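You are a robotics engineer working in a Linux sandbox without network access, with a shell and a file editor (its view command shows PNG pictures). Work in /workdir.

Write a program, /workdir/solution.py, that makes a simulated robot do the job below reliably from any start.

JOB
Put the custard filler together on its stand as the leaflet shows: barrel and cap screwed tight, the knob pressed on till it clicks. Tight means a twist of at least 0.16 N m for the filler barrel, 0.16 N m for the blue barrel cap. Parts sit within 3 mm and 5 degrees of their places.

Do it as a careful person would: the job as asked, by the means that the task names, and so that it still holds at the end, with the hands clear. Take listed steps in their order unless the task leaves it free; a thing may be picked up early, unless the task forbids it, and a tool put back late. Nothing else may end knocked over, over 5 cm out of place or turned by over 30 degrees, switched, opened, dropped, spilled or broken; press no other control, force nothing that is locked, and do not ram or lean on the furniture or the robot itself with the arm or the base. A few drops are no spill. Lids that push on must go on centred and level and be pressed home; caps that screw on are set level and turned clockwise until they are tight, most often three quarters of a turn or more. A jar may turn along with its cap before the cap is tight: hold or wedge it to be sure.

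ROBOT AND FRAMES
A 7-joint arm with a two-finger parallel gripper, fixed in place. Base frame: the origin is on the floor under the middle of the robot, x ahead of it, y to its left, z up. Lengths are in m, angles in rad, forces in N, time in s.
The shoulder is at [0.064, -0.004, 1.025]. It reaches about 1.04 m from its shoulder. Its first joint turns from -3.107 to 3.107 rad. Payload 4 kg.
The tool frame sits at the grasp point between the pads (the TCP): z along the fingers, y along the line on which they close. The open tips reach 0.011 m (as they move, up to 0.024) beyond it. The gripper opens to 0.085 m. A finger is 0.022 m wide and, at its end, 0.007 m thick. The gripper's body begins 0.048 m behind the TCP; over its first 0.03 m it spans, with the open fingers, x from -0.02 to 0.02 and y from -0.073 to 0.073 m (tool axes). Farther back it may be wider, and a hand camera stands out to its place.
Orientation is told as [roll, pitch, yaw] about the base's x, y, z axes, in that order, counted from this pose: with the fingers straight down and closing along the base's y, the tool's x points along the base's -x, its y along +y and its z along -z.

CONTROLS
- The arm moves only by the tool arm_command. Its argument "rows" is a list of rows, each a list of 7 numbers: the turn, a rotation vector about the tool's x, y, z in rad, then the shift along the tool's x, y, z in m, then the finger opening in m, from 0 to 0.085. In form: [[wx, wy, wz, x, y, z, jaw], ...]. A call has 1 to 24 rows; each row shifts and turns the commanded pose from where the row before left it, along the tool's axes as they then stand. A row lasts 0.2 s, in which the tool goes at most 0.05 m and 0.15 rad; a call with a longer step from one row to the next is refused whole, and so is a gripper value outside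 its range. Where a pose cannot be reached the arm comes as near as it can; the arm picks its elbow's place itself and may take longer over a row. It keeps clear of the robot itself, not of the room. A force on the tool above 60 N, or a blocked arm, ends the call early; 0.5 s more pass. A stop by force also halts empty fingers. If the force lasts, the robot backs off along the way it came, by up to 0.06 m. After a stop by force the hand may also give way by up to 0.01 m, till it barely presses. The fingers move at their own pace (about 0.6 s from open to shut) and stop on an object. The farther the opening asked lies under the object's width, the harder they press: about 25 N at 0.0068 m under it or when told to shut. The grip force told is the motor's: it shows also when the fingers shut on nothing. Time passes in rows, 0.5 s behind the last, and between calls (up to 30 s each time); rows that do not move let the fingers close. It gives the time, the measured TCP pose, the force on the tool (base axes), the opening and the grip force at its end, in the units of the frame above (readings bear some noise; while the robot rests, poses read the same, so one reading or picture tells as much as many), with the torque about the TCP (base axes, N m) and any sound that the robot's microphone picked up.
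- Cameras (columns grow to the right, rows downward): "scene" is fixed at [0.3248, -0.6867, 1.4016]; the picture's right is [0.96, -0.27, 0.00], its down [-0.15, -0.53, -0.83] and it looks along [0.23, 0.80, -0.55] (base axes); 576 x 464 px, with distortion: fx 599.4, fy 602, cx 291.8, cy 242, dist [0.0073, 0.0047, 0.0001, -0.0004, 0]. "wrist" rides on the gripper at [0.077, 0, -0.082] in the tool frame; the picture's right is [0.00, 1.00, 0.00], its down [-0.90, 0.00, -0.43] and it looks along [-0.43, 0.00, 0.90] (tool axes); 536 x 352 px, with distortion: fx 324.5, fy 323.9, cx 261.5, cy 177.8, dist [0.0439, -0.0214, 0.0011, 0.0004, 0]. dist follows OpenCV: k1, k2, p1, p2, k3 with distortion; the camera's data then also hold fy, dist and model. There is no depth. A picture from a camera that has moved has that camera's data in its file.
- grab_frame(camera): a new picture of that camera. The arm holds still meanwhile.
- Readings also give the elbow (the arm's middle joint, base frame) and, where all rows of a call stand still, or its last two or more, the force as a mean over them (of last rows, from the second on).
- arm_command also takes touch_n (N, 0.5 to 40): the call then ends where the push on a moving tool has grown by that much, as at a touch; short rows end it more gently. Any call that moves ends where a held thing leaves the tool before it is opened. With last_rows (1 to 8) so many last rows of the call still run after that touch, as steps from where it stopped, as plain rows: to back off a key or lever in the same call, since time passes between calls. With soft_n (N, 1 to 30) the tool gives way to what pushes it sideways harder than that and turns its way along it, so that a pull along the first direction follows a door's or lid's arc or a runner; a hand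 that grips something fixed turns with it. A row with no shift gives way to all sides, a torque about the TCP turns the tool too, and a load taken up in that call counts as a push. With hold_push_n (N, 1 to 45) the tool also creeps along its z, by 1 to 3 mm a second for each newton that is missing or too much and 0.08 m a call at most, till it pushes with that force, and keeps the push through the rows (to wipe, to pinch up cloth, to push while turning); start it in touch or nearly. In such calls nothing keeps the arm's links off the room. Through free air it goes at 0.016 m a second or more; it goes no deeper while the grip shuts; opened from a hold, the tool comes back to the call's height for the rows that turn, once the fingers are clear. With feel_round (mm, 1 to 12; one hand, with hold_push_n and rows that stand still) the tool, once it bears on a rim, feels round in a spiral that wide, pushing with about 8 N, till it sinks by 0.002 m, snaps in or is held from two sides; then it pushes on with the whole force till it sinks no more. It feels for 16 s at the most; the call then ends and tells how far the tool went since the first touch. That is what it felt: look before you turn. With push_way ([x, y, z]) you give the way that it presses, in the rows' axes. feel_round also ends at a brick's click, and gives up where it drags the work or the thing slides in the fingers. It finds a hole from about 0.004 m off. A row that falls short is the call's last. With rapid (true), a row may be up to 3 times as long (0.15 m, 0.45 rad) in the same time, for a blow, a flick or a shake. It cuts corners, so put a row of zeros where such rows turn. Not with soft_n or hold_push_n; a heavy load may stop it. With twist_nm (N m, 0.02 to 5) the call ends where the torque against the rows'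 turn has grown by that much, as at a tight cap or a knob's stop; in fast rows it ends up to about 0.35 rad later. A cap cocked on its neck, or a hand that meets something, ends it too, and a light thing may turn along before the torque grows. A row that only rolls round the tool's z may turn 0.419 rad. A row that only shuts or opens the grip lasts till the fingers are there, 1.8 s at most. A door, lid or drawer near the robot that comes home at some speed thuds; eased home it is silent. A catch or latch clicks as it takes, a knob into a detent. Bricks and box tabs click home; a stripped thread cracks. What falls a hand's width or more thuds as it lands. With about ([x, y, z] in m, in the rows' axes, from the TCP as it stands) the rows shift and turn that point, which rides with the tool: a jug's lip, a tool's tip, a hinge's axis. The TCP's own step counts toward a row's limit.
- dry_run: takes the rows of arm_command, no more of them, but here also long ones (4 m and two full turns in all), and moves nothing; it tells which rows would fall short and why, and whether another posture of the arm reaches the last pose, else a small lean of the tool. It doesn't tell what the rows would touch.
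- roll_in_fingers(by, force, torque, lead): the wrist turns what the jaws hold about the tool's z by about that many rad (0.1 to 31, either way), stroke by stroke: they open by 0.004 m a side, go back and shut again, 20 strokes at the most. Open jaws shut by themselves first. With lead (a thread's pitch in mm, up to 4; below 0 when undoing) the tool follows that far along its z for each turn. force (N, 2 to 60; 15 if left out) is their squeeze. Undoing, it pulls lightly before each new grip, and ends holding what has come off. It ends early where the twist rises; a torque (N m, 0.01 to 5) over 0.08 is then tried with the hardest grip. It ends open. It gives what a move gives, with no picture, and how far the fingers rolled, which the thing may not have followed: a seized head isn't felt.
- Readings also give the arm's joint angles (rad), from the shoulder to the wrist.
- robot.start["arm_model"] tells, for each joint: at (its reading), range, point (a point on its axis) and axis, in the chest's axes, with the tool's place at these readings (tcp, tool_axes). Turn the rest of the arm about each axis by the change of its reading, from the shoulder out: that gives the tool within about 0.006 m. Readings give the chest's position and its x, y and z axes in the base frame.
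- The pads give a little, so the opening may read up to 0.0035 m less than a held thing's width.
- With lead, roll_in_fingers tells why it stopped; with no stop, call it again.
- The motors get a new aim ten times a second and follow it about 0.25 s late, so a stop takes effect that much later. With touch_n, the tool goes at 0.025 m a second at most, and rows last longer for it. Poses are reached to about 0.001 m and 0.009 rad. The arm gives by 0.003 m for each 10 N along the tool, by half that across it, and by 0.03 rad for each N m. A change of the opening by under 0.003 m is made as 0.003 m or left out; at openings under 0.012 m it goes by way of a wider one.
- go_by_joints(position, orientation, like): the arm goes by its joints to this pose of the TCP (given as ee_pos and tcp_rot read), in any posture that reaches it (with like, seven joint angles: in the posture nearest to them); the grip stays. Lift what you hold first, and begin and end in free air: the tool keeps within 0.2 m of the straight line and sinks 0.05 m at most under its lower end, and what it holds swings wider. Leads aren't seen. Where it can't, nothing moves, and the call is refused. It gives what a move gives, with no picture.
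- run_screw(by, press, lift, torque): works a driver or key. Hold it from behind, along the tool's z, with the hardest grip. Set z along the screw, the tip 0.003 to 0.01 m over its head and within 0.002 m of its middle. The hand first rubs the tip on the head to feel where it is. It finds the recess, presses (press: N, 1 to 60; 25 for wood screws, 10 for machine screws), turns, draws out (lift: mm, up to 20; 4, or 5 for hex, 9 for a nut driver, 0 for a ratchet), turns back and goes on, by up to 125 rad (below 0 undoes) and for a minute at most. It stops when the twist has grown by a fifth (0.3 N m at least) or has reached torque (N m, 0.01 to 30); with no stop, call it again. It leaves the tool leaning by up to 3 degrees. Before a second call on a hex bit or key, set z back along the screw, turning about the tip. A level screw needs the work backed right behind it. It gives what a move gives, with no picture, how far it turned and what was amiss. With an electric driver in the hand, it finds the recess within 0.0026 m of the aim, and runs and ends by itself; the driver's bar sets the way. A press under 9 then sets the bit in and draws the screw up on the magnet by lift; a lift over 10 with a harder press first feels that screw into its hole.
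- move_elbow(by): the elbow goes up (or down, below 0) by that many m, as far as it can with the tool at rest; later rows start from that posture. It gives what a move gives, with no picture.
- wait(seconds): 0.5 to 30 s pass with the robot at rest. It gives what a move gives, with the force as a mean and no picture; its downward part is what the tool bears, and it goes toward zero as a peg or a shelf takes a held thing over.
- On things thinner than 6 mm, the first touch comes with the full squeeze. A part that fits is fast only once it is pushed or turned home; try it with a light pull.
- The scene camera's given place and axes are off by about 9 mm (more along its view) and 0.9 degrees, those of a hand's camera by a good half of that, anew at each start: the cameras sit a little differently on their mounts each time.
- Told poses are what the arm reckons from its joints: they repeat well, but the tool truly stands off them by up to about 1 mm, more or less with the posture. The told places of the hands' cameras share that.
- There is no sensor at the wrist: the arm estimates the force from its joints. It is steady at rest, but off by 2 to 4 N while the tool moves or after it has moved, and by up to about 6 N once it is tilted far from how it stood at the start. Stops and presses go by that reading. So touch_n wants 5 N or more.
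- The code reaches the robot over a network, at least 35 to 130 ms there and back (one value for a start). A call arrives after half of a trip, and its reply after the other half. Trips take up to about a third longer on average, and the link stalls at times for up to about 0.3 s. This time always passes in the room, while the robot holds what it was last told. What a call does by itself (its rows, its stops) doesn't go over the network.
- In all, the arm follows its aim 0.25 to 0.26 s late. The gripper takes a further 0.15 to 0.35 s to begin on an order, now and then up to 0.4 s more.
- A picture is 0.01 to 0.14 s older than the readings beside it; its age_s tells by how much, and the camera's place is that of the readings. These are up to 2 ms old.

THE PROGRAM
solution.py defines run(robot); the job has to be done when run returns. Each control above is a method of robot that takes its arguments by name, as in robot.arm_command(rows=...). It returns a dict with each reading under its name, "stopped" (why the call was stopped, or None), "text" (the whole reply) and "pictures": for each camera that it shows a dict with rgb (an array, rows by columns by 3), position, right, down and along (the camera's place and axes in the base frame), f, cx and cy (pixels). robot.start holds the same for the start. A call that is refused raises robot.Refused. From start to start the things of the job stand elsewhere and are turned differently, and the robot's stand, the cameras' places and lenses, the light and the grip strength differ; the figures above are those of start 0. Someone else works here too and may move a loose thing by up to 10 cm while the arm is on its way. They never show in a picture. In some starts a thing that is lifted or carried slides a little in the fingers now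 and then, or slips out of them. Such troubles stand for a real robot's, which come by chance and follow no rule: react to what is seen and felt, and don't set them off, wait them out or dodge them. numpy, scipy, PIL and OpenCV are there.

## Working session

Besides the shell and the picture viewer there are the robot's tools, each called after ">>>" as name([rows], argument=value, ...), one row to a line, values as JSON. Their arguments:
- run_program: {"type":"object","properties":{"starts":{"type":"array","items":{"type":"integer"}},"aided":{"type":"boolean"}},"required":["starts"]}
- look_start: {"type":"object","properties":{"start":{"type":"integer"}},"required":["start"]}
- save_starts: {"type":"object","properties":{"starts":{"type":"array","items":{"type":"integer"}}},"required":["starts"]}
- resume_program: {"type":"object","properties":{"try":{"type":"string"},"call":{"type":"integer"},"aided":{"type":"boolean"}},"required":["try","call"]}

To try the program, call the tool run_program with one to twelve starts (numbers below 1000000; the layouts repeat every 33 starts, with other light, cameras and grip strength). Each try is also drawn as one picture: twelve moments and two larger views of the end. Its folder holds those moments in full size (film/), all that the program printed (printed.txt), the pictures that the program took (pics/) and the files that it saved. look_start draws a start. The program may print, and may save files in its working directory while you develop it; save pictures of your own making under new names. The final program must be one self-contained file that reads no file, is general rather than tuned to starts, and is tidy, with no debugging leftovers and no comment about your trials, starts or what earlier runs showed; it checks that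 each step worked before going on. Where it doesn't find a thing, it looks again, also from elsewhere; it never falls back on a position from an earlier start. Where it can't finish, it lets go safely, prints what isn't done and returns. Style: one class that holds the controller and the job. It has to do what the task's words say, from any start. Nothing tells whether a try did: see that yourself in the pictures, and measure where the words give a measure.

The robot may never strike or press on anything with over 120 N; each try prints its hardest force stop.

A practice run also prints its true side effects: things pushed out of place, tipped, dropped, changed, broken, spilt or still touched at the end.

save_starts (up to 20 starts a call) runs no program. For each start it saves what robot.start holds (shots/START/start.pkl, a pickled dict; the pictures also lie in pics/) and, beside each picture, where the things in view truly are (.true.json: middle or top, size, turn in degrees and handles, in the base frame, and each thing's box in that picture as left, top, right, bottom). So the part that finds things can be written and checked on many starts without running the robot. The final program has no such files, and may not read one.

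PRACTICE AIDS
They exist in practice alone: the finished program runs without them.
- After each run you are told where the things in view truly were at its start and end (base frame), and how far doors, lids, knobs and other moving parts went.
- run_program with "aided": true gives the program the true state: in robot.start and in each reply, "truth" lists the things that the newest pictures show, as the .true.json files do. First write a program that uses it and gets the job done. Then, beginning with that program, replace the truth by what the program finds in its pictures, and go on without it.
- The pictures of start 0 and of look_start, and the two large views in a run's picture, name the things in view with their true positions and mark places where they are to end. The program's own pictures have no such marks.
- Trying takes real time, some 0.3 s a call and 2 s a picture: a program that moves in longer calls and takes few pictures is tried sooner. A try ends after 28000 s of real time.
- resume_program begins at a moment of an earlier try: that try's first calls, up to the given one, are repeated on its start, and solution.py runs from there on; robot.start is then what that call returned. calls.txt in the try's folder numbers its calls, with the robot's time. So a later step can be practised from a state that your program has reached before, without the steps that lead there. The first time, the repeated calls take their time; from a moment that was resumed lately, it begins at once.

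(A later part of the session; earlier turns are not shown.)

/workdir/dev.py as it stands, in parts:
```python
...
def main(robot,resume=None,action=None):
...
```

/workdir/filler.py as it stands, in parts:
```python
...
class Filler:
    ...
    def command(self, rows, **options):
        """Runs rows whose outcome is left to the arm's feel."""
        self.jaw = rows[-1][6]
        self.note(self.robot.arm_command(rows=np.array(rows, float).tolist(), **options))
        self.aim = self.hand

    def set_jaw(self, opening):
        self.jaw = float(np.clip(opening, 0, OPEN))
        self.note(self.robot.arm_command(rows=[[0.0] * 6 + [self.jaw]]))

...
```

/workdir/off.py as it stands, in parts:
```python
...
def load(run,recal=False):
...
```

>>> run_program(starts=[49,51,53,56,57,60,61,62,63,64,40,46], aided=true)

```text
start 49: the program ran to its end; ended at 852 s after 463 calls; force stops 0; side effects: none; picture: runs/021_start49/film.png
truly, at the start (base frame, m): brass nozzle middle [0.622, -0.162, 0.833], turned -4.0 degrees; green strainer middle [0.563, 0.271, 0.811], turned -142.0 degrees; piston rod middle [0.473, -0.207, 0.869], turned -86.0 degrees; red stop collar middle [0.668, -0.27, 0.824], turned -178.0 degrees; filler barrel middle [0.66, 0.23, 0.833], turned -143.0 degrees; blue barrel cap middle [0.457, 0.038, 0.817], turned -25.0 degrees; black push knob middle [0.549, -0.141, 0.823], turned 88.0 degrees
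truly, at the end (base frame, m): brass nozzle middle [0.58, -0.02, 0.875], turned 47.0 degrees; green strainer middle [0.58, -0.019, 0.899], turned 61.0 degrees; piston rod middle [0.58, -0.02, 0.969], turned -26.0 degrees; red stop collar middle [0.581, -0.02, 0.995], turned 152.0 degrees; filler barrel middle [0.58, -0.02, 0.923], turned -89.0 degrees; blue barrel cap middle [0.58, -0.02, 0.969], turned -94.0 degrees; black push knob middle [0.58, -0.02, 1.034], turned 138.0 degrees; filler stand middle [0.58, -0.02, 0.847], turned -90.0 degrees; yellow prep board middle [0.58, -0.02, 0.823], turned -90.0 degrees

start 51: the program ran to its end; ended at 926 s after 502 calls; force stops 0; side effects: none; picture: runs/021_start51/film.png
truly, at the start (base frame, m): brass nozzle middle [0.675, 0.194, 0.833], turned 38.0 degrees; green strainer middle [0.521, 0.025, 0.813], turned 100.0 degrees; piston rod middle [0.533, -0.286, 0.869], turned 51.0 degrees; red stop collar middle [0.456, -0.019, 0.816], turned -62.0 degrees; filler barrel middle [0.606, 0.065, 0.833], turned -43.0 degrees; blue barrel cap middle [0.529, 0.189, 0.817], turned -118.0 degrees; black push knob middle [0.498, -0.202, 0.82], turned -136.0 degrees
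truly, at the end (base frame, m): brass nozzle middle [0.631, -0.07, 0.875], turned -171.0 degrees; green strainer middle [0.632, -0.07, 0.899], turned -101.0 degrees; piston rod middle [0.631, -0.07, 0.969], turned -118.0 degrees; red stop collar middle [0.631, -0.07, 0.995], turned 17.0 degrees; filler barrel middle [0.631, -0.07, 0.923], turned -41.0 degrees; blue barrel cap middle [0.631, -0.07, 0.969], turned 23.0 degrees; black push knob middle [0.631, -0.07, 1.034], turned -85.0 degrees; filler stand middle [0.631, -0.07, 0.847], turned -90.0 degrees; yellow prep board middle [0.63, -0.07, 0.823], turned -90.0 degrees

start 53: the program ran to its end; ended at 801 s after 443 calls; force stops 0; side effects: none; picture: runs/021_start53/film.png
truly, at the start (base frame, m): brass nozzle middle [0.733, 0.357, 0.833], turned -33.0 degrees; green strainer middle [0.659, 0.194, 0.813], turned -59.0 degrees; piston rod middle [0.575, -0.152, 0.869], turned 78.0 degrees; red stop collar middle [0.68, -0.193, 0.824], turned -169.0 degrees; filler barrel middle [0.562, 0.16, 0.833], turned -34.0 degrees; blue barrel cap middle [0.568, 0.346, 0.815], turned -161.0 degrees; black push knob middle [0.547, -0.066, 0.82], turned -48.0 degrees
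truly, at the end (base frame, m): brass nozzle middle [0.68, 0.08, 0.875], turned -122.0 degrees; green strainer middle [0.68, 0.079, 0.899], turned -180.0 degrees; piston rod middle [0.681, 0.08, 0.969], turned -99.0 degrees; red stop collar middle [0.68, 0.08, 0.995], turned -109.0 degrees; filler barrel middle [0.68, 0.08, 0.923], turned 159.0 degrees; blue barrel cap middle [0.68, 0.08, 0.97], turned 10.0 degrees; black push knob middle [0.681, 0.08, 1.034], turned 15.0 degrees; filler stand middle [0.68, 0.08, 0.847], turned -90.0 degrees; yellow prep board middle [0.68, 0.08, 0.823], turned -90.0 degrees

start 56: the program ran to its end; ended at 824 s after 486 calls; force stops 0; side effects: none; picture: runs/021_start56/film.png
truly, at the start (base frame, m): brass nozzle middle [0.549, -0.15, 0.833], turned -39.0 degrees; green strainer middle [0.687, 0.161, 0.813], turned -136.0 degrees; piston rod middle [0.634, -0.149, 0.869], turned 120.0 degrees; red stop collar middle [0.535, -0.227, 0.824], turned -15.0 degrees; filler barrel middle [0.524, 0.01, 0.833], turned -78.0 degrees; blue barrel cap middle [0.546, 0.109, 0.817], turned -156.0 degrees; black push knob middle [0.566, -0.292, 0.823], turned 118.0 degrees; filler stand middle [0.63, -0.02, 0.847], turned -90.0 degrees; yellow prep board middle [0.63, -0.02, 0.823], turned -90.0 degrees
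truly, at the end (base frame, m): brass nozzle middle [0.631, -0.021, 0.875], turned 10.0 degrees; green strainer middle [0.632, -0.021, 0.899], turned -116.0 degrees; piston rod middle [0.631, -0.02, 0.969], turned 170.0 degrees; red stop collar middle [0.631, -0.021, 0.995], turned 35.0 degrees; filler barrel middle [0.631, -0.02, 0.923], turned -89.0 degrees; blue barrel cap middle [0.631, -0.02, 0.969], turned -136.0 degrees; black push knob middle [0.631, -0.02, 1.034], turned 177.0 degrees; filler stand middle [0.631, -0.02, 0.847], turned -90.0 degrees; yellow prep board middle [0.631, -0.02, 0.823], turned -90.0 degrees

start 57: the program ran to its end; ended at 879 s after 499 calls; force stops 0; side effects: none; picture: runs/021_start57/film.png
truly, at the start (base frame, m): brass nozzle middle [0.63, 0.16, 0.836], turned -90.0 degrees; green strainer middle [0.486, 0.187, 0.813], turned 148.0 degrees; piston rod middle [0.638, -0.167, 0.869], turned 45.0 degrees; red stop collar middle [0.573, -0.105, 0.824], turned -103.0 degrees; filler barrel middle [0.58, 0.25, 0.833], turned -168.0 degrees; blue barrel cap middle [0.47, 0.024, 0.817], turned 137.0 degrees; black push knob middle [0.661, -0.246, 0.823], turned -97.0 degrees; filler stand middle [0.58, 0.03, 0.847], turned -90.0 degrees; empty sachet middle [0.652, 0.41, 0.8], its own corners [[0.627, 0.451, 0.8], [0.63, 0.368, 0.8], [0.676, 0.371, 0.8], [0.674, 0.452, 0.8]], 100% lying open; yellow prep board middle [0.58, 0.03, 0.823], turned -90.0 degrees; cracker sandwich middle [0.772, 0.348, 0.836], turned -180.0 degrees
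truly, at the end (base frame, m): brass nozzle middle [0.58, 0.031, 0.875], turned -21.0 degrees; green strainer middle [0.58, 0.03, 0.899], turned -63.0 degrees; piston rod middle [0.58, 0.03, 0.969], turned -125.0 degrees; red stop collar middle [0.58, 0.031, 0.995], turned 78.0 degrees; filler barrel middle [0.58, 0.03, 0.923], turned 53.0 degrees; blue barrel cap middle [0.58, 0.03, 0.97], turned -100.0 degrees; black push knob middle [0.58, 0.03, 1.034], turned 13.0 degrees; filler stand middle [0.58, 0.03, 0.847], turned -90.0 degrees; yellow prep board middle [0.58, 0.03, 0.823], turned -90.0 degrees

start 60: the program ran to its end; ended at 851 s after 467 calls; force stops 0; side effects: none; picture: runs/021_start60/film.png
truly, at the start (base frame, m): brass nozzle middle [0.437, 0.029, 0.814], turned 51.0 degrees; green strainer middle [0.496, 0.09, 0.813], turned 65.0 degrees; piston rod middle [0.479, -0.228, 0.869], turned 169.0 degrees; red stop collar middle [0.587, -0.301, 0.824], turned 30.0 degrees; filler barrel middle [0.567, 0.159, 0.833], turned -148.0 degrees; blue barrel cap middle [0.476, -0.087, 0.817], turned 110.0 degrees; black push knob middle [0.497, -0.3, 0.823], turned 36.0 degrees; filler stand middle [0.58, -0.07, 0.847], turned -90.0 degrees; empty sachet middle [0.652, 0.31, 0.8], its own corners [[0.627, 0.351, 0.8], [0.63, 0.268, 0.8], [0.675, 0.271, 0.8], [0.674, 0.352, 0.8]], 100% lying open; yellow prep board middle [0.58, -0.07, 0.823], turned -90.0 degrees; cracker sandwich middle [0.772, 0.248, 0.836], turned -180.0 degrees
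truly, at the end (base frame, m): brass nozzle middle [0.581, -0.069, 0.875], turned 123.0 degrees; green strainer middle [0.581, -0.069, 0.899], turned -146.0 degrees; piston rod middle [0.58, -0.07, 0.969], turned -3.0 degrees; red stop collar middle [0.58, -0.07, 0.995], turned -139.0 degrees; filler barrel middle [0.58, -0.07, 0.923], turned -69.0 degrees; blue barrel cap middle [0.58, -0.07, 0.97], turned -150.0 degrees; black push knob middle [0.58, -0.07, 1.034], turned -134.0 degrees; filler stand middle [0.58, -0.07, 0.847], turned -90.0 degrees; yellow prep board middle [0.58, -0.07, 0.823], turned -90.0 degrees

start 61: the program ran to its end; ended at 891 s after 482 calls; force stops 0; side effects: none; picture: runs/021_start61/film.png
truly, at the start (base frame, m): brass nozzle middle [0.479, 0.086, 0.833], turned -158.0 degrees; green strainer middle [0.526, 0.201, 0.813], turned -90.0 degrees; piston rod middle [0.631, -0.236, 0.869], turned -180.0 degrees; red stop collar middle [0.528, -0.221, 0.824], turned -133.0 degrees; filler barrel middle [0.559, 0.285, 0.833], turned -79.0 degrees; blue barrel cap middle [0.471, 0.307, 0.815], turned -77.0 degrees; black push knob middle [0.495, -0.127, 0.823], turned -45.0 degrees; filler stand middle [0.58, 0.03, 0.847], turned -90.0 degrees; yellow prep board middle [0.58, 0.03, 0.823], turned -90.0 degrees
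truly, at the end (base frame, m): brass nozzle middle [0.582, 0.03, 0.875], turned 4.0 degrees; green strainer middle [0.582, 0.03, 0.899], turned 59.0 degrees; piston rod middle [0.581, 0.03, 0.969], turned 12.0 degrees; red stop collar middle [0.581, 0.03, 0.995], turned 67.0 degrees; filler barrel middle [0.581, 0.03, 0.923], turned 49.0 degrees; blue barrel cap middle [0.581, 0.03, 0.969], turned 48.0 degrees; black push knob middle [0.581, 0.03, 1.034], turned 145.0 degrees; filler stand middle [0.581, 0.03, 0.847], turned -90.0 degrees; yellow prep board middle [0.58, 0.03, 0.823], turned -90.0 degrees

start 62: the program ran to its end; ended at 888 s after 503 calls; force stops 0; side effects: none; picture: runs/021_start62/film.png
truly, at the start (base frame, m): brass nozzle middle [0.573, -0.072, 0.833], turned -156.0 degrees; green strainer middle [0.593, 0.068, 0.813], turned 37.0 degrees; piston rod middle [0.629, -0.241, 0.869], turned 13.0 degrees; red stop collar middle [0.678, -0.343, 0.824], turned -165.0 degrees; filler barrel middle [0.73, 0.145, 0.857], turned -90.0 degrees; blue barrel cap middle [0.57, 0.153, 0.817], turned 106.0 degrees; black push knob middle [0.55, -0.154, 0.821], turned 49.0 degrees
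truly, at the end (base frame, m): brass nozzle middle [0.681, -0.07, 0.875], turned 15.0 degrees; green strainer middle [0.681, -0.07, 0.899], turned 94.0 degrees; piston rod middle [0.681, -0.07, 0.969], turned 72.0 degrees; red stop collar middle [0.681, -0.07, 0.995], turned -45.0 degrees; filler barrel middle [0.681, -0.07, 0.923], turned 1.0 degrees; blue barrel cap middle [0.681, -0.07, 0.97], turned -103.0 degrees; black push knob middle [0.681, -0.07, 1.034], turned -1.0 degrees; filler stand middle [0.681, -0.07, 0.847], turned -90.0 degrees; yellow prep board middle [0.68, -0.07, 0.823], turned -90.0 degrees

start 63: the program ran to its end; ended at 952 s after 539 calls; force stops 0; side effects: none; picture: runs/021_start63/film.png
truly, at the start (base frame, m): brass nozzle middle [0.439, -0.072, 0.833], turned 104.0 degrees; green strainer middle [0.418, -0.171, 0.813], turned -131.0 degrees; piston rod middle [0.506, -0.262, 0.869], turned 69.0 degrees; red stop collar middle [0.38, -0.314, 0.813], turned -91.0 degrees; filler barrel middle [0.601, 0.124, 0.833], turned -99.0 degrees; blue barrel cap middle [0.403, 0.118, 0.816], turned -20.0 degrees; black push knob middle [0.494, -0.334, 0.823], turned 83.0 degrees; empty sachet middle [0.602, 0.26, 0.8], its own corners [[0.577, 0.301, 0.8], [0.58, 0.218, 0.8], [0.625, 0.221, 0.8], [0.624, 0.302, 0.8]], 100% lying open; cracker sandwich middle [0.726, 0.249, 0.858], turned 89.0 degrees; cracker sandwich middle [0.722, 0.198, 0.836], turned -180.0 degrees; cracker sandwich middle [0.722, 0.264, 0.836], turned -179.0 degrees; cracker sandwich middle [0.722, 0.198, 0.815], turned 179.0 degrees; filler stand middle [0.53, -0.12, 0.847], turned -90.0 degrees; cracker sandwich middle [0.726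, 0.331, 0.858], turned 179.0 degrees; cracker sandwich middle [0.722, 0.263, 0.815], turned -2.0 degrees; cracker sandwich middle [0.722, 0.329, 0.836], turned -180.0 degrees
truly, at the end (base frame, m): brass nozzle middle [0.53, -0.12, 0.875], turned 84.0 degrees; green strainer middle [0.53, -0.12, 0.899], turned -91.0 degrees; piston rod middle [0.53, -0.12, 0.969], turned 124.0 degrees; red stop collar middle [0.53, -0.12, 0.995], turned 26.0 degrees; filler barrel middle [0.53, -0.12, 0.923], turned 153.0 degrees; blue barrel cap middle [0.53, -0.12, 0.969], turned -95.0 degrees; black push knob middle [0.53, -0.12, 1.034], turned 145.0 degrees; filler stand middle [0.53, -0.12, 0.847], turned -90.0 degrees; yellow prep board middle [0.53, -0.12, 0.823], turned -90.0 degrees; filler leaflet middle [0.765, -0.12, 0.933], turned -90.0 degrees

start 64: the program ran to its end; ended at 962 s after 509 calls; force stops 0; side effects: none; picture: runs/021_start64/film.png
truly, at the start (base frame, m): brass nozzle middle [0.603, 0.162, 0.833], turned -99.0 degrees; green strainer middle [0.517, 0.073, 0.813], turned 106.0 degrees; piston rod middle [0.563, -0.083, 0.869], turned 101.0 degrees; red stop collar middle [0.526, -0.169, 0.824], turned -157.0 degrees; filler barrel middle [0.653, 0.267, 0.833], turned -95.0 degrees; blue barrel cap middle [0.562, 0.231, 0.817], turned -178.0 degrees; black push knob middle [0.655, -0.089, 0.823], turned 33.0 degrees
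truly, at the end (base frame, m): brass nozzle middle [0.632, 0.03, 0.875], turned 61.0 degrees; green strainer middle [0.632, 0.03, 0.899], turned -99.0 degrees; piston rod middle [0.631, 0.03, 0.969], turned -80.0 degrees; red stop collar middle [0.631, 0.03, 0.995], turned 33.0 degrees; filler barrel middle [0.631, 0.03, 0.923], turned -121.0 degrees; blue barrel cap middle [0.631, 0.03, 0.969], turned -33.0 degrees; black push knob middle [0.631, 0.03, 1.034], turned -148.0 degrees; filler stand middle [0.631, 0.03, 0.847], turned -90.0 degrees; yellow prep board middle [0.63, 0.03, 0.823], turned -90.0 degrees

start 40: the program ran to its end; ended at 949 s after 535 calls; force stops 0; side effects: none; picture: runs/021_start40/film.png
truly, at the start (base frame, m): brass nozzle middle [0.712, 0.09, 0.833], turned -102.0 degrees; green strainer middle [0.62, 0.046, 0.813], turned -139.0 degrees; piston rod middle [0.622, -0.097, 0.869], turned 119.0 degrees; red stop collar middle [0.632, -0.252, 0.824], turned 78.0 degrees; filler barrel middle [0.763, 0.179, 0.833], turned -82.0 degrees; blue barrel cap middle [0.644, 0.203, 0.817], turned 7.0 degrees; black push knob middle [0.699, -0.224, 0.823], turned 61.0 degrees
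truly, at the end (base frame, m): brass nozzle middle [0.731, -0.019, 0.875], turned -79.0 degrees; green strainer middle [0.731, -0.019, 0.899], turned -79.0 degrees; piston rod middle [0.73, -0.02, 0.969], turned -164.0 degrees; red stop collar middle [0.731, -0.021, 0.995], turned 148.0 degrees; filler barrel middle [0.73, -0.02, 0.923], turned 170.0 degrees; blue barrel cap middle [0.73, -0.02, 0.97], turned 44.0 degrees; black push knob middle [0.73, -0.02, 1.034], turned -170.0 degrees; filler stand middle [0.73, -0.02, 0.847], turned -90.0 degrees

start 46: the program ran to its end; ended at 878 s after 514 calls; force stops 0; side effects: none; picture: runs/021_start46/film.png
truly, at the start (base frame, m): brass nozzle middle [0.511, 0.196, 0.833], turned -75.0 degrees; green strainer middle [0.713, 0.224, 0.813], turned -105.0 degrees; piston rod middle [0.657, -0.145, 0.869], turned -54.0 degrees; red stop collar middle [0.715, -0.247, 0.824], turned 47.0 degrees; filler barrel middle [0.519, 0.11, 0.833], turned -68.0 degrees; blue barrel cap middle [0.603, 0.134, 0.817], turned -36.0 degrees; black push knob middle [0.52, -0.208, 0.823], turned -101.0 degrees; filler stand middle [0.63, -0.02, 0.847], turned -90.0 degrees; yellow prep board middle [0.63, -0.02, 0.823], turned -90.0 degrees
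truly, at the end (base frame, m): brass nozzle middle [0.631, -0.02, 0.875], turned -63.0 degrees; green strainer middle [0.631, -0.02, 0.899], turned -134.0 degrees; piston rod middle [0.631, -0.02, 0.969], turned -13.0 degrees; red stop collar middle [0.632, -0.02, 0.995], turned 93.0 degrees; filler barrel middle [0.631, -0.02, 0.923], turned -60.0 degrees; blue barrel cap middle [0.631, -0.02, 0.97], turned -28.0 degrees; black push knob middle [0.631, -0.02, 1.034], turned -51.0 degrees; filler stand middle [0.631, -0.02, 0.847], turned -91.0 degrees; yellow prep board middle [0.63, -0.02, 0.823], turned -90.0 degrees
```

```bash
cd /workdir; for r in runs/021_*; do echo "== $r $(tail -1 $r/log.txt)"; grep -h "Setback\|Error\|stand is not\| ! \|tight\|twist\|put together\|Not done" $r/log.txt | cut -c1-170 ; done
```

```text
== runs/021_start40 real 2621 s, cpu 103 s
273 t472   twist 0.07 16 calls
293 t522   twist 0.19 16 calls
302 t537   twist 0.41 7 calls
316 t555   twist 0.36 12 calls
The barrel is tight: it stood a twist of 0.36 N m.
439 t800   twist 0.36 9 calls
The cap is tight: it stood a twist of 0.36 N m.
   ! 521 heard: snap
The filler is put together.
== runs/021_start46 real 2637 s, cpu 107 s
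230 t410   twist 0.36 12 calls
The barrel is tight: it stood a twist of 0.36 N m.
368 t672   twist 0.37 16 calls
The cap is tight: it stood a twist of 0.37 N m.
Setback: the collar is not where it seemed to be.
   ! 500 heard: snap
The filler is put together.
== runs/021_start49 real 2415 s, cpu 85 s
226 t422   twist 0.32 12 calls
The barrel is tight: it stood a twist of 0.32 N m.
359 t699   twist 0.38 13 calls
The cap is tight: it stood a twist of 0.38 N m.
   ! 449 heard: snap
The filler is put together.
== runs/021_start51 real 2564 s, cpu 94 s
237 t418   twist 0.13 16 calls
259 t483   twist 0.09 16 calls
268 t502   twist 0.57 7 calls
280 t522   twist 0.38 10 calls
The barrel is tight: it stood a twist of 0.38 N m.
404 t775   twist 0.51 8 calls
The cap is tight: it stood a twist of 0.51 N m.
   ! 488 heard: snap
The filler is put together.
== runs/021_start53 real 2445 s, cpu 100 s
214 t395   twist 0.42 7 calls
The barrel is tight: it stood a twist of 0.42 N m.
345 t658   twist 0.24 16 calls
The cap is tight: it stood a twist of 0.24 N m.
   ! 429 heard: snap
The filler is put together.
== runs/021_start56 real 2468 s, cpu 100 s
258 t439   twist 0.26 16 calls
The barrel is tight: it stood a twist of 0.26 N m.
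386 t679   twist 0.39 13 calls
The cap is tight: it stood a twist of 0.39 N m.
   ! 472 heard: snap
The filler is put together.
== runs/021_start57 real 2506 s, cpu 104 s
   ! refused 80 go_by_joints it found no way there; nothing moved
   ! refused 80 go_by_joints it found no way there; nothing moved
   ! refused 81 go_by_joints it found no way there; nothing moved
   ! refused 81 go_by_joints it found no way there; nothing moved
258 t462   twist 0.35 7 calls
The barrel is tight: it stood a twist of 0.35 N m.
391 t722   twist 0.26 16 calls
The cap is tight: it stood a twist of 0.26 N m.
   ! 481 heard: snap
The filler is put together.
== runs/021_start60 real 2385 s, cpu 93 s
240 t434   twist 0.40 9 calls
The barrel is tight: it stood a twist of 0.40 N m.
368 t693   twist 0.35 10 calls
The cap is tight: it stood a twist of 0.35 N m.
   ! 453 heard: snap | stopped in row 14: the force on the tool changed by as much as was asked; the commanded pose now lies on the row's line, as far along as the tool g
The filler is put together.
== runs/021_start61 real 2621 s, cpu 95 s
238 t440   twist 0.37 11 calls
The barrel is tight: it stood a twist of 0.37 N m.
361 t646   twist 0.06 16 calls
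383 t729   twist 0.34 13 calls
The cap is tight: it stood a twist of 0.34 N m.
   ! 468 heard: snap | stopped in row 14: the force on the tool changed by as much as was asked; the commanded pose now lies on the row's line, as far along as the tool g
The filler is put together.
== runs/021_start62 real 2561 s, cpu 104 s
Setback: the strainer is not where it seemed to be.
235 t379   twist 0.14 16 calls
260 t463   twist 0.21 16 calls
272 t481   twist 0.46 10 calls
282 t495   twist 0.41 8 calls
The barrel is tight: it stood a twist of 0.41 N m.
405 t742   twist 0.32 8 calls
The cap is tight: it stood a twist of 0.32 N m.
   ! 489 heard: snap
The filler is put together.
== runs/021_start63 real 2684 s, cpu 113 s
254 t456   twist 0.38 10 calls
The barrel is tight: it stood a twist of 0.38 N m.
384 t707   twist 0.24 16 calls
The cap is tight: it stood a twist of 0.24 N m.
   ! 419 stopped in row 21: the held thing left the tool; the commanded pose is now the measured one
Setback: the collar slipped out of the fingers.
   ! refused 424 go_by_joints it found no way there; nothing moved
   ! 524 heard: snap | stopped in row 14: the force on the tool changed by as much as was asked; the commanded pose now lies on the row's line, as far along as the tool g
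The filler is put together.
== runs/021_start64 real 2558 s, cpu 105 s
   ! 133 stopped in row 5: the held thing left the tool; the commanded pose is now the measured one
Setback: the strainer slipped out of the fingers.
274 t522   twist 0.37 7 calls
The barrel is tight: it stood a twist of 0.37 N m.
401 t789   twist 0.34 11 calls
The cap is tight: it stood a twist of 0.34 N m.
   ! 495 heard: snap
The filler is put together.
```

```bash
cd /workdir && ls runs/021_start49 runs/021_start49/film | head -50; cat runs/021_start49/printed.txt | tail -20; cat t13.py; cat t23.py
```

```text
runs/021_start49:
calls.log
calls.txt
film
film.png
log.txt
pics
printed.txt
shots.pkl
solution.py

runs/021_start49/film:
00_0s.png
01_24s.png
02_74s.png
03_110s.png
04_148s.png
05_191s.png
06_238s.png
07_301s.png
08_401s.png
09_550s.png
10_695s.png
11_852s.png
import pickle,sys
D=pickle.load(open(f'runs/{sys.argv[1]}/shots.pkl','rb')); last=None
for i,s in enumerate(D['shots']):
    for t in s['truth'] or []:
        if sys.argv[2] in t['name'] and (sys.argv[2]!='barrel' or 'cap' not in t['name']):
            k=(t['centre'],t['tilt'])
            if k!=last: print(i,s['n'],s['reading']['time_s'],s['tag'],k)
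            last=k
import re,glob,sys,numpy as np
for f in sorted(sum([glob.glob(a+'/calls.log') for a in sys.argv[1:]],[])):
    L=[l for l in open(f) if ' arm_ ' in l]; out=[]; total=0; lastz=None
    T=lambda l:float(re.search(r'T=\[.*?,.*?, (.*?)\]',l)[1]); Y=lambda l:float(re.search(r' r=\[.*?,.*?, (.*?)\]',l)[1]); O=lambda l:float(re.search(r' o=(\S+)',l)[1])
    for i,l in enumerate(L):
        if 'twist_nm' in l:
            kind=O(L[i-1])>0.068
            if kind!=lastz: total=0; out.append('||')
            lastz=kind
            if 'stopped' not in l: total+=4.4; continue
            total+=(Y(L[i-1])-Y(l)+0.3)%(2*np.pi)-0.3; j=i+4; seq=[]
            while j<len(L) and "'rows': 3, 'hold" in L[j]: seq.append(T(L[j])); j+=1
            if not seq: continue
            idle=(T(L[i+2])+T(L[i+3]))/2
            out.append(f"{total:.2f}:m{100*(np.mean(seq)-idle):.0f},p{100*(max(seq)-idle):.0f},n{len(seq)}"); total+=0.016*len(seq)
    print(f[5:-10],' '.join(out))
```

```bash
cd /workdir && python t23.py 'runs/021_*'; awk '$1>=318 && $1<=348' runs/021_start53/calls.log | sed -E 's/ J=\[[^]]*\]//' | cut -c1-260
```

```text
021_start40 || || 4.40:m4,p10,n12 9.84:m15,p22,n12 10.14:m38,p44,n3 10.23:m28,p62,n8 || 18.68:m33,p40,n5
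021_start46 || || 14.47:m32,p42,n8 || 18.65:m32,p43,n12
021_start49 || || 14.58:m28,p44,n8 || 19.07:m30,p57,n9
021_start51 || || 1.51:m9,p16,n12 12.43:m7,p10,n12 14.47:m47,p80,n3 14.55:m34,p50,n6 || 18.84:m40,p67,n4
021_start53 || || 14.48:m37,p55,n3 || 18.89:m20,p32,n12
021_start56 || || 14.32:m22,p31,n12 || 19.03:m31,p51,n9
021_start57 || || 14.59:m32,p40,n3 || 18.79:m20,p30,n12
021_start60 || || 14.36:m36,p44,n5 || 18.80:m30,p40,n6
021_start61 || || 14.38:m31,p64,n7 || 3.66:m3,p10,n12 18.86:m29,p41,n9
021_start62 || 4.40:m9,p17,n12 || 13.68:m14,p27,n12 14.43:m39,p65,n6 14.57:m30,p44,n4 || 18.84:m27,p41,n4
021_start63 || || 14.37:m34,p44,n6 || 18.71:m19,p28,n12
021_start64 || || 14.49:m33,p40,n3 || 18.95:m31,p43,n7
318 arm_ {'rows': 13, 'touch_n': 8} t=554.7 p=[0.6803, 0.0796, 0.9943] r=[-0.003, 0.002, -3.028] F=[-0.6, -2.1, 0.2] T=[0.21, -0.05, 0.01] o=0.078 g=0.0 
319 arm_ {'rows': 1} t=555.4 p=[0.6803, 0.0796, 0.9946] r=[-0.003, 0.002, -3.028] F=[-0.6, -2.0, 0.2] T=[0.21, -0.06, -0.01] o=0.078 g=0.1 
320 arm_ {'rows': 16} t=559.2 p=[0.6806, 0.0789, 0.9945] r=[-0.002, -0.004, -1.024] F=[-0.2, -2.0, 0.8] T=[0.15, -0.08, -0.19] o=0.078 g=0.1 
321 arm_ {'rows': 24, 'hold_push_n': 10, 'twist_nm': 0.32} t=578.5 p=[0.6808, 0.0798, 0.9944] r=[-0.002, 0.002, -1.023] F=[0.6, -2.7, -0.9] T=[0.34, 0.07, -0.18] o=0.072 g=0.0 
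322 arm_ {'rows': 1} t=579.2 p=[0.6792, 0.0795, 0.9922] r=[-0.002, 0.002, -1.024] F=[1.4, -1.6, 0.2] T=[0.21, 0.17, -0.19] o=0.072 g=0.0 
323 arm_ {'rows': 24, 'hold_push_n': 10, 'twist_nm': 0.32} t=597.3 p=[0.6797, 0.0787, 0.9919] r=[0.002, 0.0, -1.025] F=[-1.0, -1.5, 0.2] T=[0.13, -0.22, -0.16] o=0.072 g=0.1 
324 arm_ {'rows': 1} t=598.0 p=[0.6791, 0.0803, 0.9898] r=[0.002, 0.0, -1.028] F=[0.2, -1.3, 0.5] T=[0.04, -0.03, -0.14] o=0.072 g=0.1 
325 arm_ {'rows': 24, 'hold_push_n': 10, 'twist_nm': 0.32} t=613.7 p=[0.6796, 0.0804, 0.9897] r=[-0.002, -0.003, -1.023] F=[-1.2, 0.1, -0.2] T=[-0.18, -0.16, -0.2] o=0.0723 g=0.0 
326 arm_ {'rows': 1} t=614.5 p=[0.6796, 0.0788, 0.9884] r=[-0.002, -0.003, -1.024] F=[-0.9, -0.3, 0.8] T=[-0.14, -0.1, -0.19] o=0.0723 g=0.0 
327 arm_ {'rows': 24, 'hold_push_n': 10, 'twist_nm': 0.32} t=633.8 p=[0.6791, 0.0796, 0.9881] r=[0.004, -0.001, -1.03] F=[1.3, -2.5, -0.1] T=[0.28, 0.07, -0.19] o=0.0723 g=0.1 
328 arm_ {'rows': 1} t=634.5 p=[0.6805, 0.0795, 0.9851] r=[-0.005, 0.005, -1.023] F=[0.9, -1.5, -0.3] T=[0.18, 0.06, -0.18] o=0.0723 g=0.0 
329 arm_ {'rows': 24, 'hold_push_n': 10, 'twist_nm': 0.32} t=638.7 p=[0.6804, 0.0799, 0.9845] r=[0.002, 0.003, -2.313] F=[-1.0, -1.6, 0.8] T=[0.24, -0.27, -0.39] o=0.0567 g=27.0 stopped in row 5: the torque grew by the amount asked; the commanded pose is now t
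330 arm_ {'rows': 1} t=640.0 p=[0.6804, 0.0799, 0.9874] r=[0.002, 0.003, -2.302] F=[-0.5, -1.8, -1.4] T=[0.18, -0.23, -0.19] o=0.0723 g=0.1 
331 arm_ {'rows': 6} t=641.7 p=[0.6804, 0.0799, 0.9875] r=[0.004, 0.001, -2.156] F=[0.1, -2.3, -0.6] T=[0.27, -0.07, -0.11] o=0.0723 g=0.1 
332 arm_ {'rows': 1} t=643.4 p=[0.6803, 0.08, 0.9878] r=[0.004, 0.003, -2.156] F=[0.1, -2.4, 2.0] T=[0.31, -0.03, -0.12] o=0.0579 g=28.6 
333 arm_ {'rows': 3, 'hold_push_n': 10} t=644.5 p=[0.6803, 0.08, 0.9877] r=[0.003, 0.005, -2.164] F=[-0.9, -2.7, 9.4] T=[0.29, 0.08, 0.15] o=0.0579 g=28.7 
334 arm_ {'rows': 3, 'hold_push_n': 10} t=645.6 p=[0.6803, 0.0801, 0.9876] r=[0.009, 0.007, -2.178] F=[-1.3, -2.5, 9.2] T=[0.27, -0.02, 0.13] o=0.0579 g=29.2 
335 arm_ {'rows': 3, 'hold_push_n': 10} t=646.8 p=[0.6803, 0.0801, 0.9873] r=[0.005, 0.005, -2.196] F=[-2.0, -2.8, 11.1] T=[0.29, -0.01, 0.06] o=0.0579 g=28.6 
336 arm_ {'rows': 3, 'hold_push_n': 10} t=647.9 p=[0.6804, 0.0801, 0.9871] r=[0.005, 0.005, -2.215] F=[-2.8, -3.0, 10.6] T=[0.31, -0.23, 0.07] o=0.0579 g=28.6 
337 arm_ {'rows': 3, 'hold_push_n': 10} t=649.1 p=[0.6805, 0.0801, 0.987] r=[0.007, 0.004, -2.225] F=[-2.5, -2.4, 10.7] T=[0.17, -0.2, 0.08] o=0.0579 g=28.8 
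338 arm_ {'rows': 3, 'hold_push_n': 10} t=650.2 p=[0.6804, 0.0803, 0.9869] r=[0.007, 0.007, -2.244] F=[-2.1, -2.9, 9.5] T=[0.22, -0.14, 0.07] o=0.0579 g=28.1 
339 arm_ {'rows': 3, 'hold_push_n': 10} t=651.4 p=[0.6804, 0.0803, 0.9865] r=[0.007, 0.009, -2.262] F=[-2.0, -3.0, 9.3] T=[0.29, -0.11, 0.14] o=0.0576 g=28.0 
340 arm_ {'rows': 3, 'hold_push_n': 10} t=652.5 p=[0.6808, 0.0805, 0.9863] r=[0.009, 0.003, -2.274] F=[-2.1, -2.3, 9.9] T=[0.23, -0.13, 0.21] o=0.0576 g=27.7 
341 arm_ {'rows': 3, 'hold_push_n': 10} t=653.6 p=[0.6809, 0.0804, 0.9858] r=[0.004, 0.009, -2.295] F=[-2.9, -1.8, 9.5] T=[0.17, -0.24, 0.07] o=0.0576 g=27.7 
342 arm_ {'rows': 3, 'hold_push_n': 10} t=654.8 p=[0.681, 0.0805, 0.9857] r=[0.007, 0.005, -2.309] F=[-3.2, -2.3, 10.7] T=[0.21, -0.25, 0.03] o=0.0576 g=27.7 
343 arm_ {'rows': 3, 'hold_push_n': 10} t=655.9 p=[0.681, 0.0804, 0.9854] r=[0.005, 0.005, -2.326] F=[-2.2, -1.7, 10.3] T=[0.13, -0.12, -0.03] o=0.0573 g=27.6 
344 arm_ {'rows': 3, 'hold_push_n': 10} t=657.1 p=[0.681, 0.0806, 0.9848] r=[0.005, 0.003, -2.344] F=[-2.3, -1.7, 10.7] T=[0.17, -0.16, -0.02] o=0.0573 g=27.1 
345 arm_ {'rows': 1} t=658.3 p=[0.6808, 0.0805, 0.9821] r=[0.005, 0.003, -2.351] F=[-0.1, -0.6, 3.6] T=[0.02, -0.12, -0.08] o=0.0723 g=0.1 
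346 arm_ {'rows': 1} t=659.3 p=[0.6808, 0.0805, 0.982] r=[0.005, 0.002, -2.351] F=[0.1, -0.7, 3.5] T=[0.04, -0.08, -0.1] o=0.0783 g=0.0 
347 arm_ {'rows': 5} t=660.8 p=[0.6806, 0.0805, 1.0312] r=[0.005, 0.003, -2.349] F=[-0.4, -2.4, -0.2] T=[0.25, -0.11, -0.2] o=0.0783 g=0.1 
```

```bash
cd /workdir && timeout 100 python -c "
import pickle
D=pickle.load(open('runs/021_start53/shots.pkl','rb'))
for k,v in D['truth'].items(): print(k,v)
" | cut -c1-600 | head -20; cat runs/021_start53/printed.txt | head
```

```text
brass nozzle {'name': 'brass nozzle', 'centre': [0.68, 0.08, 0.875], 'size': [0.039, 0.039, 0.05], 'yaw': -122.0, 'tilt': 0, 'foot_top_z': [0.85, 0.9]}
green strainer {'name': 'green strainer', 'centre': [0.68, 0.079, 0.899], 'size': [0.039, 0.039, 0.011], 'yaw': -180.0, 'tilt': 0, 'foot_top_z': [0.894, 0.905]}
piston rod {'name': 'piston rod', 'centre': [0.681, 0.08, 0.969], 'size': [0.04, 0.04, 0.122], 'yaw': -99.0, 'tilt': 0, 'foot_top_z': [0.908, 1.03]}
red stop collar {'name': 'red stop collar', 'centre': [0.68, 0.08, 0.995], 'size': [0.026, 0.026, 0.032], 'yaw': -109.0, 'tilt': 0, 'foot_top_z': [0.979, 1.011]}
filler barrel {'name': 'filler barrel', 'centre': [0.68, 0.08, 0.923], 'size': [0.05, 0.05, 0.098], 'yaw': 159.0, 'tilt': 0, 'foot_top_z': [0.874, 0.972]}
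blue barrel cap {'name': 'blue barrel cap', 'centre': [0.68, 0.08, 0.97], 'size': [0.058, 0.058, 0.019], 'yaw': 10.0, 'tilt': 0, 'foot_top_z': [0.96, 0.979]}
black push knob {'name': 'black push knob', 'centre': [0.681, 0.08, 1.034], 'size': [0.04, 0.04, 0.031], 'yaw': 15.0, 'tilt': 0, 'foot_top_z': [1.018, 1.049]}
filler stand {'name': 'filler stand', 'centre': [0.68, 0.08, 0.847], 'size': [0.15, 0.11, 0.078], 'yaw': -90.0, 'tilt': 0, 'foot_top_z': [0.808, 0.886]}
yellow prep board {'name': 'yellow prep board', 'centre': [0.68, 0.08, 0.823], 'size': [0.56, 0.24, 0.047], 'yaw': -90.0, 'tilt': 0, 'foot_top_z': [0.8, 0.847]}
filler leaflet {'name': 'filler leaflet', 'centre': [0.915, 0.08, 0.933], 'size': [0.42, 0.193, 0.265], 'yaw': -90.0, 'tilt': 0, 'foot_top_z': [0.8, 1.065]}
empty sachet {'name': 'empty sachet', 'centre': [0.752, 0.46, 0.8], 'corners': [[0.776, 0.421, 0.8], [0.774, 0.502, 0.8], [0.727, 0.501, 0.8], [0.73, 0.418, 0.8]], 'top_z': 0.801, 'own_corners': [[0.727, 0.501, 0.8], [0.73, 0.418, 0.8], [0.776, 0.421, 0.8], [0.774, 0.502, 0.8]], 'lies_open': 1.0}
cracker sandwich {'name': 'cracker sandwich', 'centre': [0.872, 0.397, 0.836], 'size': [0.061, 0.061, 0.022], 'yaw': -180.0, 'tilt': 0, 'foot_top_z': [0.825, 0.847]}
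cracker {'name': 'cracker', 'centre': [0.893, -0.318, 0.811], 'size': [0.061, 0.061, 0.006], 'yaw': -66.0, 'tilt': 5, 'foot_top_z': [0.806, 0.817]}
cracker box {'name': 'cracker box', 'centre': [1.027, -0.33, 0.843], 'size': [0.294, 0.358, 0.086], 'yaw': -66.0, 'tilt': 0, 'foot_top_z': [0.8, 0.886]}
```

```bash
cd /workdir && sed -n 325,335p runs/021_start53/calls.txt | cut -c1-200; cat > solution.py <<'EOF'
import sys; sys.path.insert(0,'/workdir')
import dev, numpy as np
def action(c,D):
    r=c.robot
    def yaws(tag):
        rep=r.grab_frame(camera='scene'); T={t['name']:t for t in rep['truth']}
        print(tag,'hand %.1f z %.4f o %.4f Tz %.2f Fz %.1f'%(np.degrees(c.reading['tcp_rot'][2]),c.reading['ee_pos'][2],c.reading['opening'],c.reading['torque'][2],c.reading['force'][2]),
              {k.split()[-1]:(T[k]['yaw'],T[k]['centre'][2]) for k in('blue barrel cap','filler barrel','filler stand') if k in T})
    c.aim=c.hand; apart=0.072
    yaws('start')
    c.command([[0,0,0,0,0,-0.003,apart]]); yaws('open')
    c.command([[0,0,-0.1,0,0,0,apart]]*2+[[0,0,0.025,0,0,0,apart]]*2+[[0]*6+[apart]]*2); yaws('back')
    c.set_jaw(0); yaws('shut')
    for k in range(16):
        c.command([[0,0,0.016,0,0,0,0]]+[[0]*7]*2,hold_push_n=10); yaws('cw%d'%k)
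    c.command([[0,0,0,0,0,-0.003,apart]]); yaws('open')
    c.command([[0,0,-0.1,0,0,0,apart]]*2+[[0,0,0.025,0,0,0,apart]]*2+[[0]*6+[apart]]*2); yaws('back')
    c.set_jaw(0); yaws('shut')
    for k in range(14):
        c.command([[0,0,-0.012,0,0,0,0]]+[[0]*7]*2,hold_push_n=10); yaws('ccw%d'%k)
    c.command([[0,0,0,0,0,-0.003,apart]]); yaws('open')
def run(robot): dev.main(robot,resume=('021_start53',329),action=action)
EOF
```

```text
325 613.7 s arm_command
326 614.5 s arm_command
327 633.8 s arm_command
328 634.5 s arm_command
329 638.7 s arm_command
330 640.0 s arm_command
331 641.7 s arm_command
332 643.4 s arm_command
333 644.5 s arm_command
334 645.6 s arm_command
335 646.8 s arm_command
```

>>> resume_program(try="021_start53", call=329, aided=true)

```text
start 53: the program ran to its end; ended at 687 s after 75 calls; force stops 0; side effects: filler piston is still touched; picture: runs/022_start53/film.png
truly, at the start (base frame, m): brass nozzle middle [0.733, 0.357, 0.833], turned -33.0 degrees; green strainer middle [0.659, 0.194, 0.813], turned -59.0 degrees; piston rod middle [0.575, -0.152, 0.869], turned 78.0 degrees; red stop collar middle [0.68, -0.193, 0.824], turned -169.0 degrees; filler barrel middle [0.562, 0.16, 0.833], turned -34.0 degrees; blue barrel cap middle [0.568, 0.346, 0.815], turned -161.0 degrees; black push knob middle [0.547, -0.066, 0.82], turned -48.0 degrees
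truly, at the end (base frame, m): brass nozzle middle [0.68, 0.08, 0.875], turned -122.0 degrees; green strainer middle [0.681, 0.079, 0.899], turned -180.0 degrees; piston rod middle [0.68, 0.079, 0.969], turned -83.0 degrees; red stop collar middle [0.68, -0.193, 0.824], turned -169.0 degrees; filler barrel middle [0.68, 0.08, 0.923], turned 166.0 degrees; blue barrel cap middle [0.68, 0.08, 0.97], turned 15.0 degrees; black push knob middle [0.547, -0.066, 0.82], turned -47.0 degrees; filler stand middle [0.68, 0.08, 0.847], turned -90.0 degrees; yellow prep board middle [0.68, 0.08, 0.823], turned -90.0 degrees; filler leaflet middle [0.915, 0.08, 0.933], turned -90.0 degrees; cracker sandwich middle [0.872, 0.397, 0.836], turned -180.0 degrees; cracker sandwich middle [0.872, 0.398, 0.815], turned 179.0 degrees; empty sachet middle [0.752, 0.46, 0.8], its own corners [[0.727, 0.501, 0.8], [0.73, 0.418, 0.8], [0.776, 0.421, 0.8], [0.774, 0.502, 0.8]], 100% lying open; cracker sandwich middle [0.937, 0.402, 0.858], turned 90.0 degrees; cracker sandwich middle [0.937, 0.398, 0.836], turned -91.0 degrees; cracker sandwich middle [0.876, 0.449, 0.858], turned 89.0 degrees
```

```bash
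cd /workdir; cat runs/022_start53/log.txt | cut -c1-200
```

```text
start hand -132.5 z 0.9844 o 0.0567 Tz -0.39 Fz 0.8 {'cap': (13.0, 0.97), 'barrel': (159.0, 0.923), 'stand': (-90.0, 0.847)}
open hand -131.9 z 0.9875 o 0.0723 Tz -0.23 Fz -1.9 {'cap': (13.0, 0.97), 'barrel': (159.0, 0.923), 'stand': (-90.0, 0.847)}
back hand -123.4 z 0.9873 o 0.0723 Tz -0.17 Fz 1.1 {'cap': (13.0, 0.97), 'barrel': (159.0, 0.923), 'stand': (-90.0, 0.847)}
shut hand -123.4 z 0.9876 o 0.0579 Tz -0.18 Fz 0.9 {'cap': (13.0, 0.97), 'barrel': (159.0, 0.923), 'stand': (-90.0, 0.847)}
cw0 hand -123.9 z 0.9875 o 0.0579 Tz 0.09 Fz 9.4 {'cap': (13.0, 0.97), 'barrel': (159.0, 0.923), 'stand': (-90.0, 0.847)}
cw1 hand -125.0 z 0.9874 o 0.0579 Tz 0.08 Fz 10.0 {'cap': (12.0, 0.969), 'barrel': (159.0, 0.923), 'stand': (-90.0, 0.847)}
cw2 hand -125.5 z 0.9873 o 0.0579 Tz 0.13 Fz 9.1 {'cap': (12.0, 0.969), 'barrel': (159.0, 0.923), 'stand': (-90.0, 0.847)}
cw3 hand -126.5 z 0.9872 o 0.0579 Tz 0.11 Fz 10.9 {'cap': (11.0, 0.969), 'barrel': (159.0, 0.923), 'stand': (-90.0, 0.847)}
cw4 hand -127.8 z 0.9868 o 0.0579 Tz 0.18 Fz 9.7 {'cap': (11.0, 0.969), 'barrel': (159.0, 0.923), 'stand': (-90.0, 0.847)}
cw5 hand -128.6 z 0.9865 o 0.0579 Tz 0.22 Fz 9.7 {'cap': (11.0, 0.969), 'barrel': (159.0, 0.923), 'stand': (-90.0, 0.847)}
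cw6 hand -129.5 z 0.9863 o 0.0576 Tz 0.19 Fz 10.0 {'cap': (11.0, 0.969), 'barrel': (159.0, 0.923), 'stand': (-90.0, 0.847)}
cw7 hand -130.8 z 0.9859 o 0.0576 Tz 0.10 Fz 10.9 {'cap': (11.0, 0.969), 'barrel': (159.0, 0.923), 'stand': (-90.0, 0.847)}
cw8 hand -131.5 z 0.9858 o 0.0576 Tz 0.04 Fz 9.5 {'cap': (11.0, 0.969), 'barrel': (159.0, 0.923), 'stand': (-90.0, 0.847)}
cw9 hand -132.2 z 0.9856 o 0.0576 Tz 0.02 Fz 9.9 {'cap': (11.0, 0.969), 'barrel': (159.0, 0.923), 'stand': (-90.0, 0.847)}
cw10 hand -133.4 z 0.9853 o 0.0573 Tz 0.02 Fz 9.8 {'cap': (11.0, 0.969), 'barrel': (159.0, 0.923), 'stand': (-90.0, 0.847)}
cw11 hand -134.1 z 0.9850 o 0.0573 Tz 0.04 Fz 9.3 {'cap': (11.0, 0.969), 'barrel': (159.0, 0.923), 'stand': (-90.0, 0.847)}
cw12 hand -134.9 z 0.9849 o 0.0573 Tz 0.14 Fz 9.6 {'cap': (10.0, 0.969), 'barrel': (159.0, 0.923), 'stand': (-90.0, 0.847)}
cw13 hand -135.9 z 0.9849 o 0.0573 Tz 0.11 Fz 10.4 {'cap': (9.0, 0.969), 'barrel': (159.0, 0.923), 'stand': (-90.0, 0.847)}
cw14 hand -136.9 z 0.9849 o 0.0573 Tz 0.10 Fz 8.6 {'cap': (8.0, 0.969), 'barrel': (159.0, 0.923), 'stand': (-90.0, 0.847)}
cw15 hand -137.8 z 0.9849 o 0.0573 Tz 0.11 Fz 9.3 {'cap': (7.0, 0.969), 'barrel': (159.0, 0.923), 'stand': (-90.0, 0.847)}
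open hand -138.1 z 0.9822 o 0.0723 Tz -0.15 Fz 2.4 {'cap': (7.0, 0.969), 'barrel': (159.0, 0.923), 'stand': (-90.0, 0.847)}
back hand -129.6 z 0.9822 o 0.0723 Tz -0.23 Fz 3.3 {'cap': (7.0, 0.969), 'barrel': (159.0, 0.923), 'stand': (-90.0, 0.847)}
shut hand -129.6 z 0.9824 o 0.0579 Tz -0.21 Fz 2.8 {'cap': (7.0, 0.969), 'barrel': (159.0, 0.923), 'stand': (-90.0, 0.847)}
ccw0 hand -129.5 z 0.9823 o 0.0579 Tz -0.42 Fz 9.5 {'cap': (7.0, 0.969), 'barrel': (159.0, 0.923), 'stand': (-90.0, 0.847)}
ccw1 hand -129.0 z 0.9823 o 0.0579 Tz -0.52 Fz 10.6 {'cap': (8.0, 0.969), 'barrel': (159.0, 0.923), 'stand': (-90.0, 0.847)}
ccw2 hand -128.3 z 0.9823 o 0.0579 Tz -0.50 Fz 9.6 {'cap': (8.0, 0.969), 'barrel': (159.0, 0.923), 'stand': (-90.0, 0.847)}
ccw3 hand -127.5 z 0.9823 o 0.0579 Tz -0.50 Fz 9.6 {'cap': (9.0, 0.969), 'barrel': (160.0, 0.923), 'stand': (-90.0, 0.847)}
ccw4 hand -127.1 z 0.9823 o 0.0579 Tz -0.55 Fz 9.7 {'cap': (9.0, 0.969), 'barrel': (160.0, 0.923), 'stand': (-90.0, 0.847)}
ccw5 hand -125.9 z 0.9823 o 0.0579 Tz -0.40 Fz 9.5 {'cap': (11.0, 0.969), 'barrel': (161.0, 0.923), 'stand': (-90.0, 0.847)}
ccw6 hand -125.4 z 0.9823 o 0.0579 Tz -0.52 Fz 9.1 {'cap': (11.0, 0.969), 'barrel': (161.0, 0.923), 'stand': (-90.0, 0.847)}
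ccw7 hand -124.7 z 0.9822 o 0.0579 Tz -0.51 Fz 10.2 {'cap': (12.0, 0.969), 'barrel': (162.0, 0.923), 'stand': (-90.0, 0.847)}
ccw8 hand -124.2 z 0.9823 o 0.0579 Tz -0.48 Fz 9.9 {'cap': (12.0, 0.97), 'barrel': (163.0, 0.923), 'stand': (-90.0, 0.847)}
ccw9 hand -123.4 z 0.9823 o 0.0579 Tz -0.45 Fz 10.1 {'cap': (13.0, 0.97), 'barrel': (163.0, 0.923), 'stand': (-90.0, 0.847)}
ccw10 hand -122.7 z 0.9823 o 0.0579 Tz -0.50 Fz 9.6 {'cap': (14.0, 0.97), 'barrel': (164.0, 0.923), 'stand': (-90.0, 0.847)}
ccw11 hand -121.9 z 0.9823 o 0.0579 Tz -0.52 Fz 10.2 {'cap': (14.0, 0.97), 'barrel': (165.0, 0.923), 'stand': (-90.0, 0.847)}
ccw12 hand -121.4 z 0.9823 o 0.0579 Tz -0.52 Fz 9.5 {'cap': (15.0, 0.97), 'barrel': (165.0, 0.923), 'stand': (-90.0, 0.847)}
ccw13 hand -120.6 z 0.9823 o 0.0579 Tz -0.51 Fz 9.9 {'cap': (15.0, 0.97), 'barrel': (166.0, 0.923), 'stand': (-90.0, 0.847)}
open hand -120.2 z 0.9822 o 0.0720 Tz -0.21 Fz 5.6 {'cap': (15.0, 0.97), 'barrel': (166.0, 0.923), 'stand': (-90.0, 0.847)}
real 159 s, cpu 3 s
```

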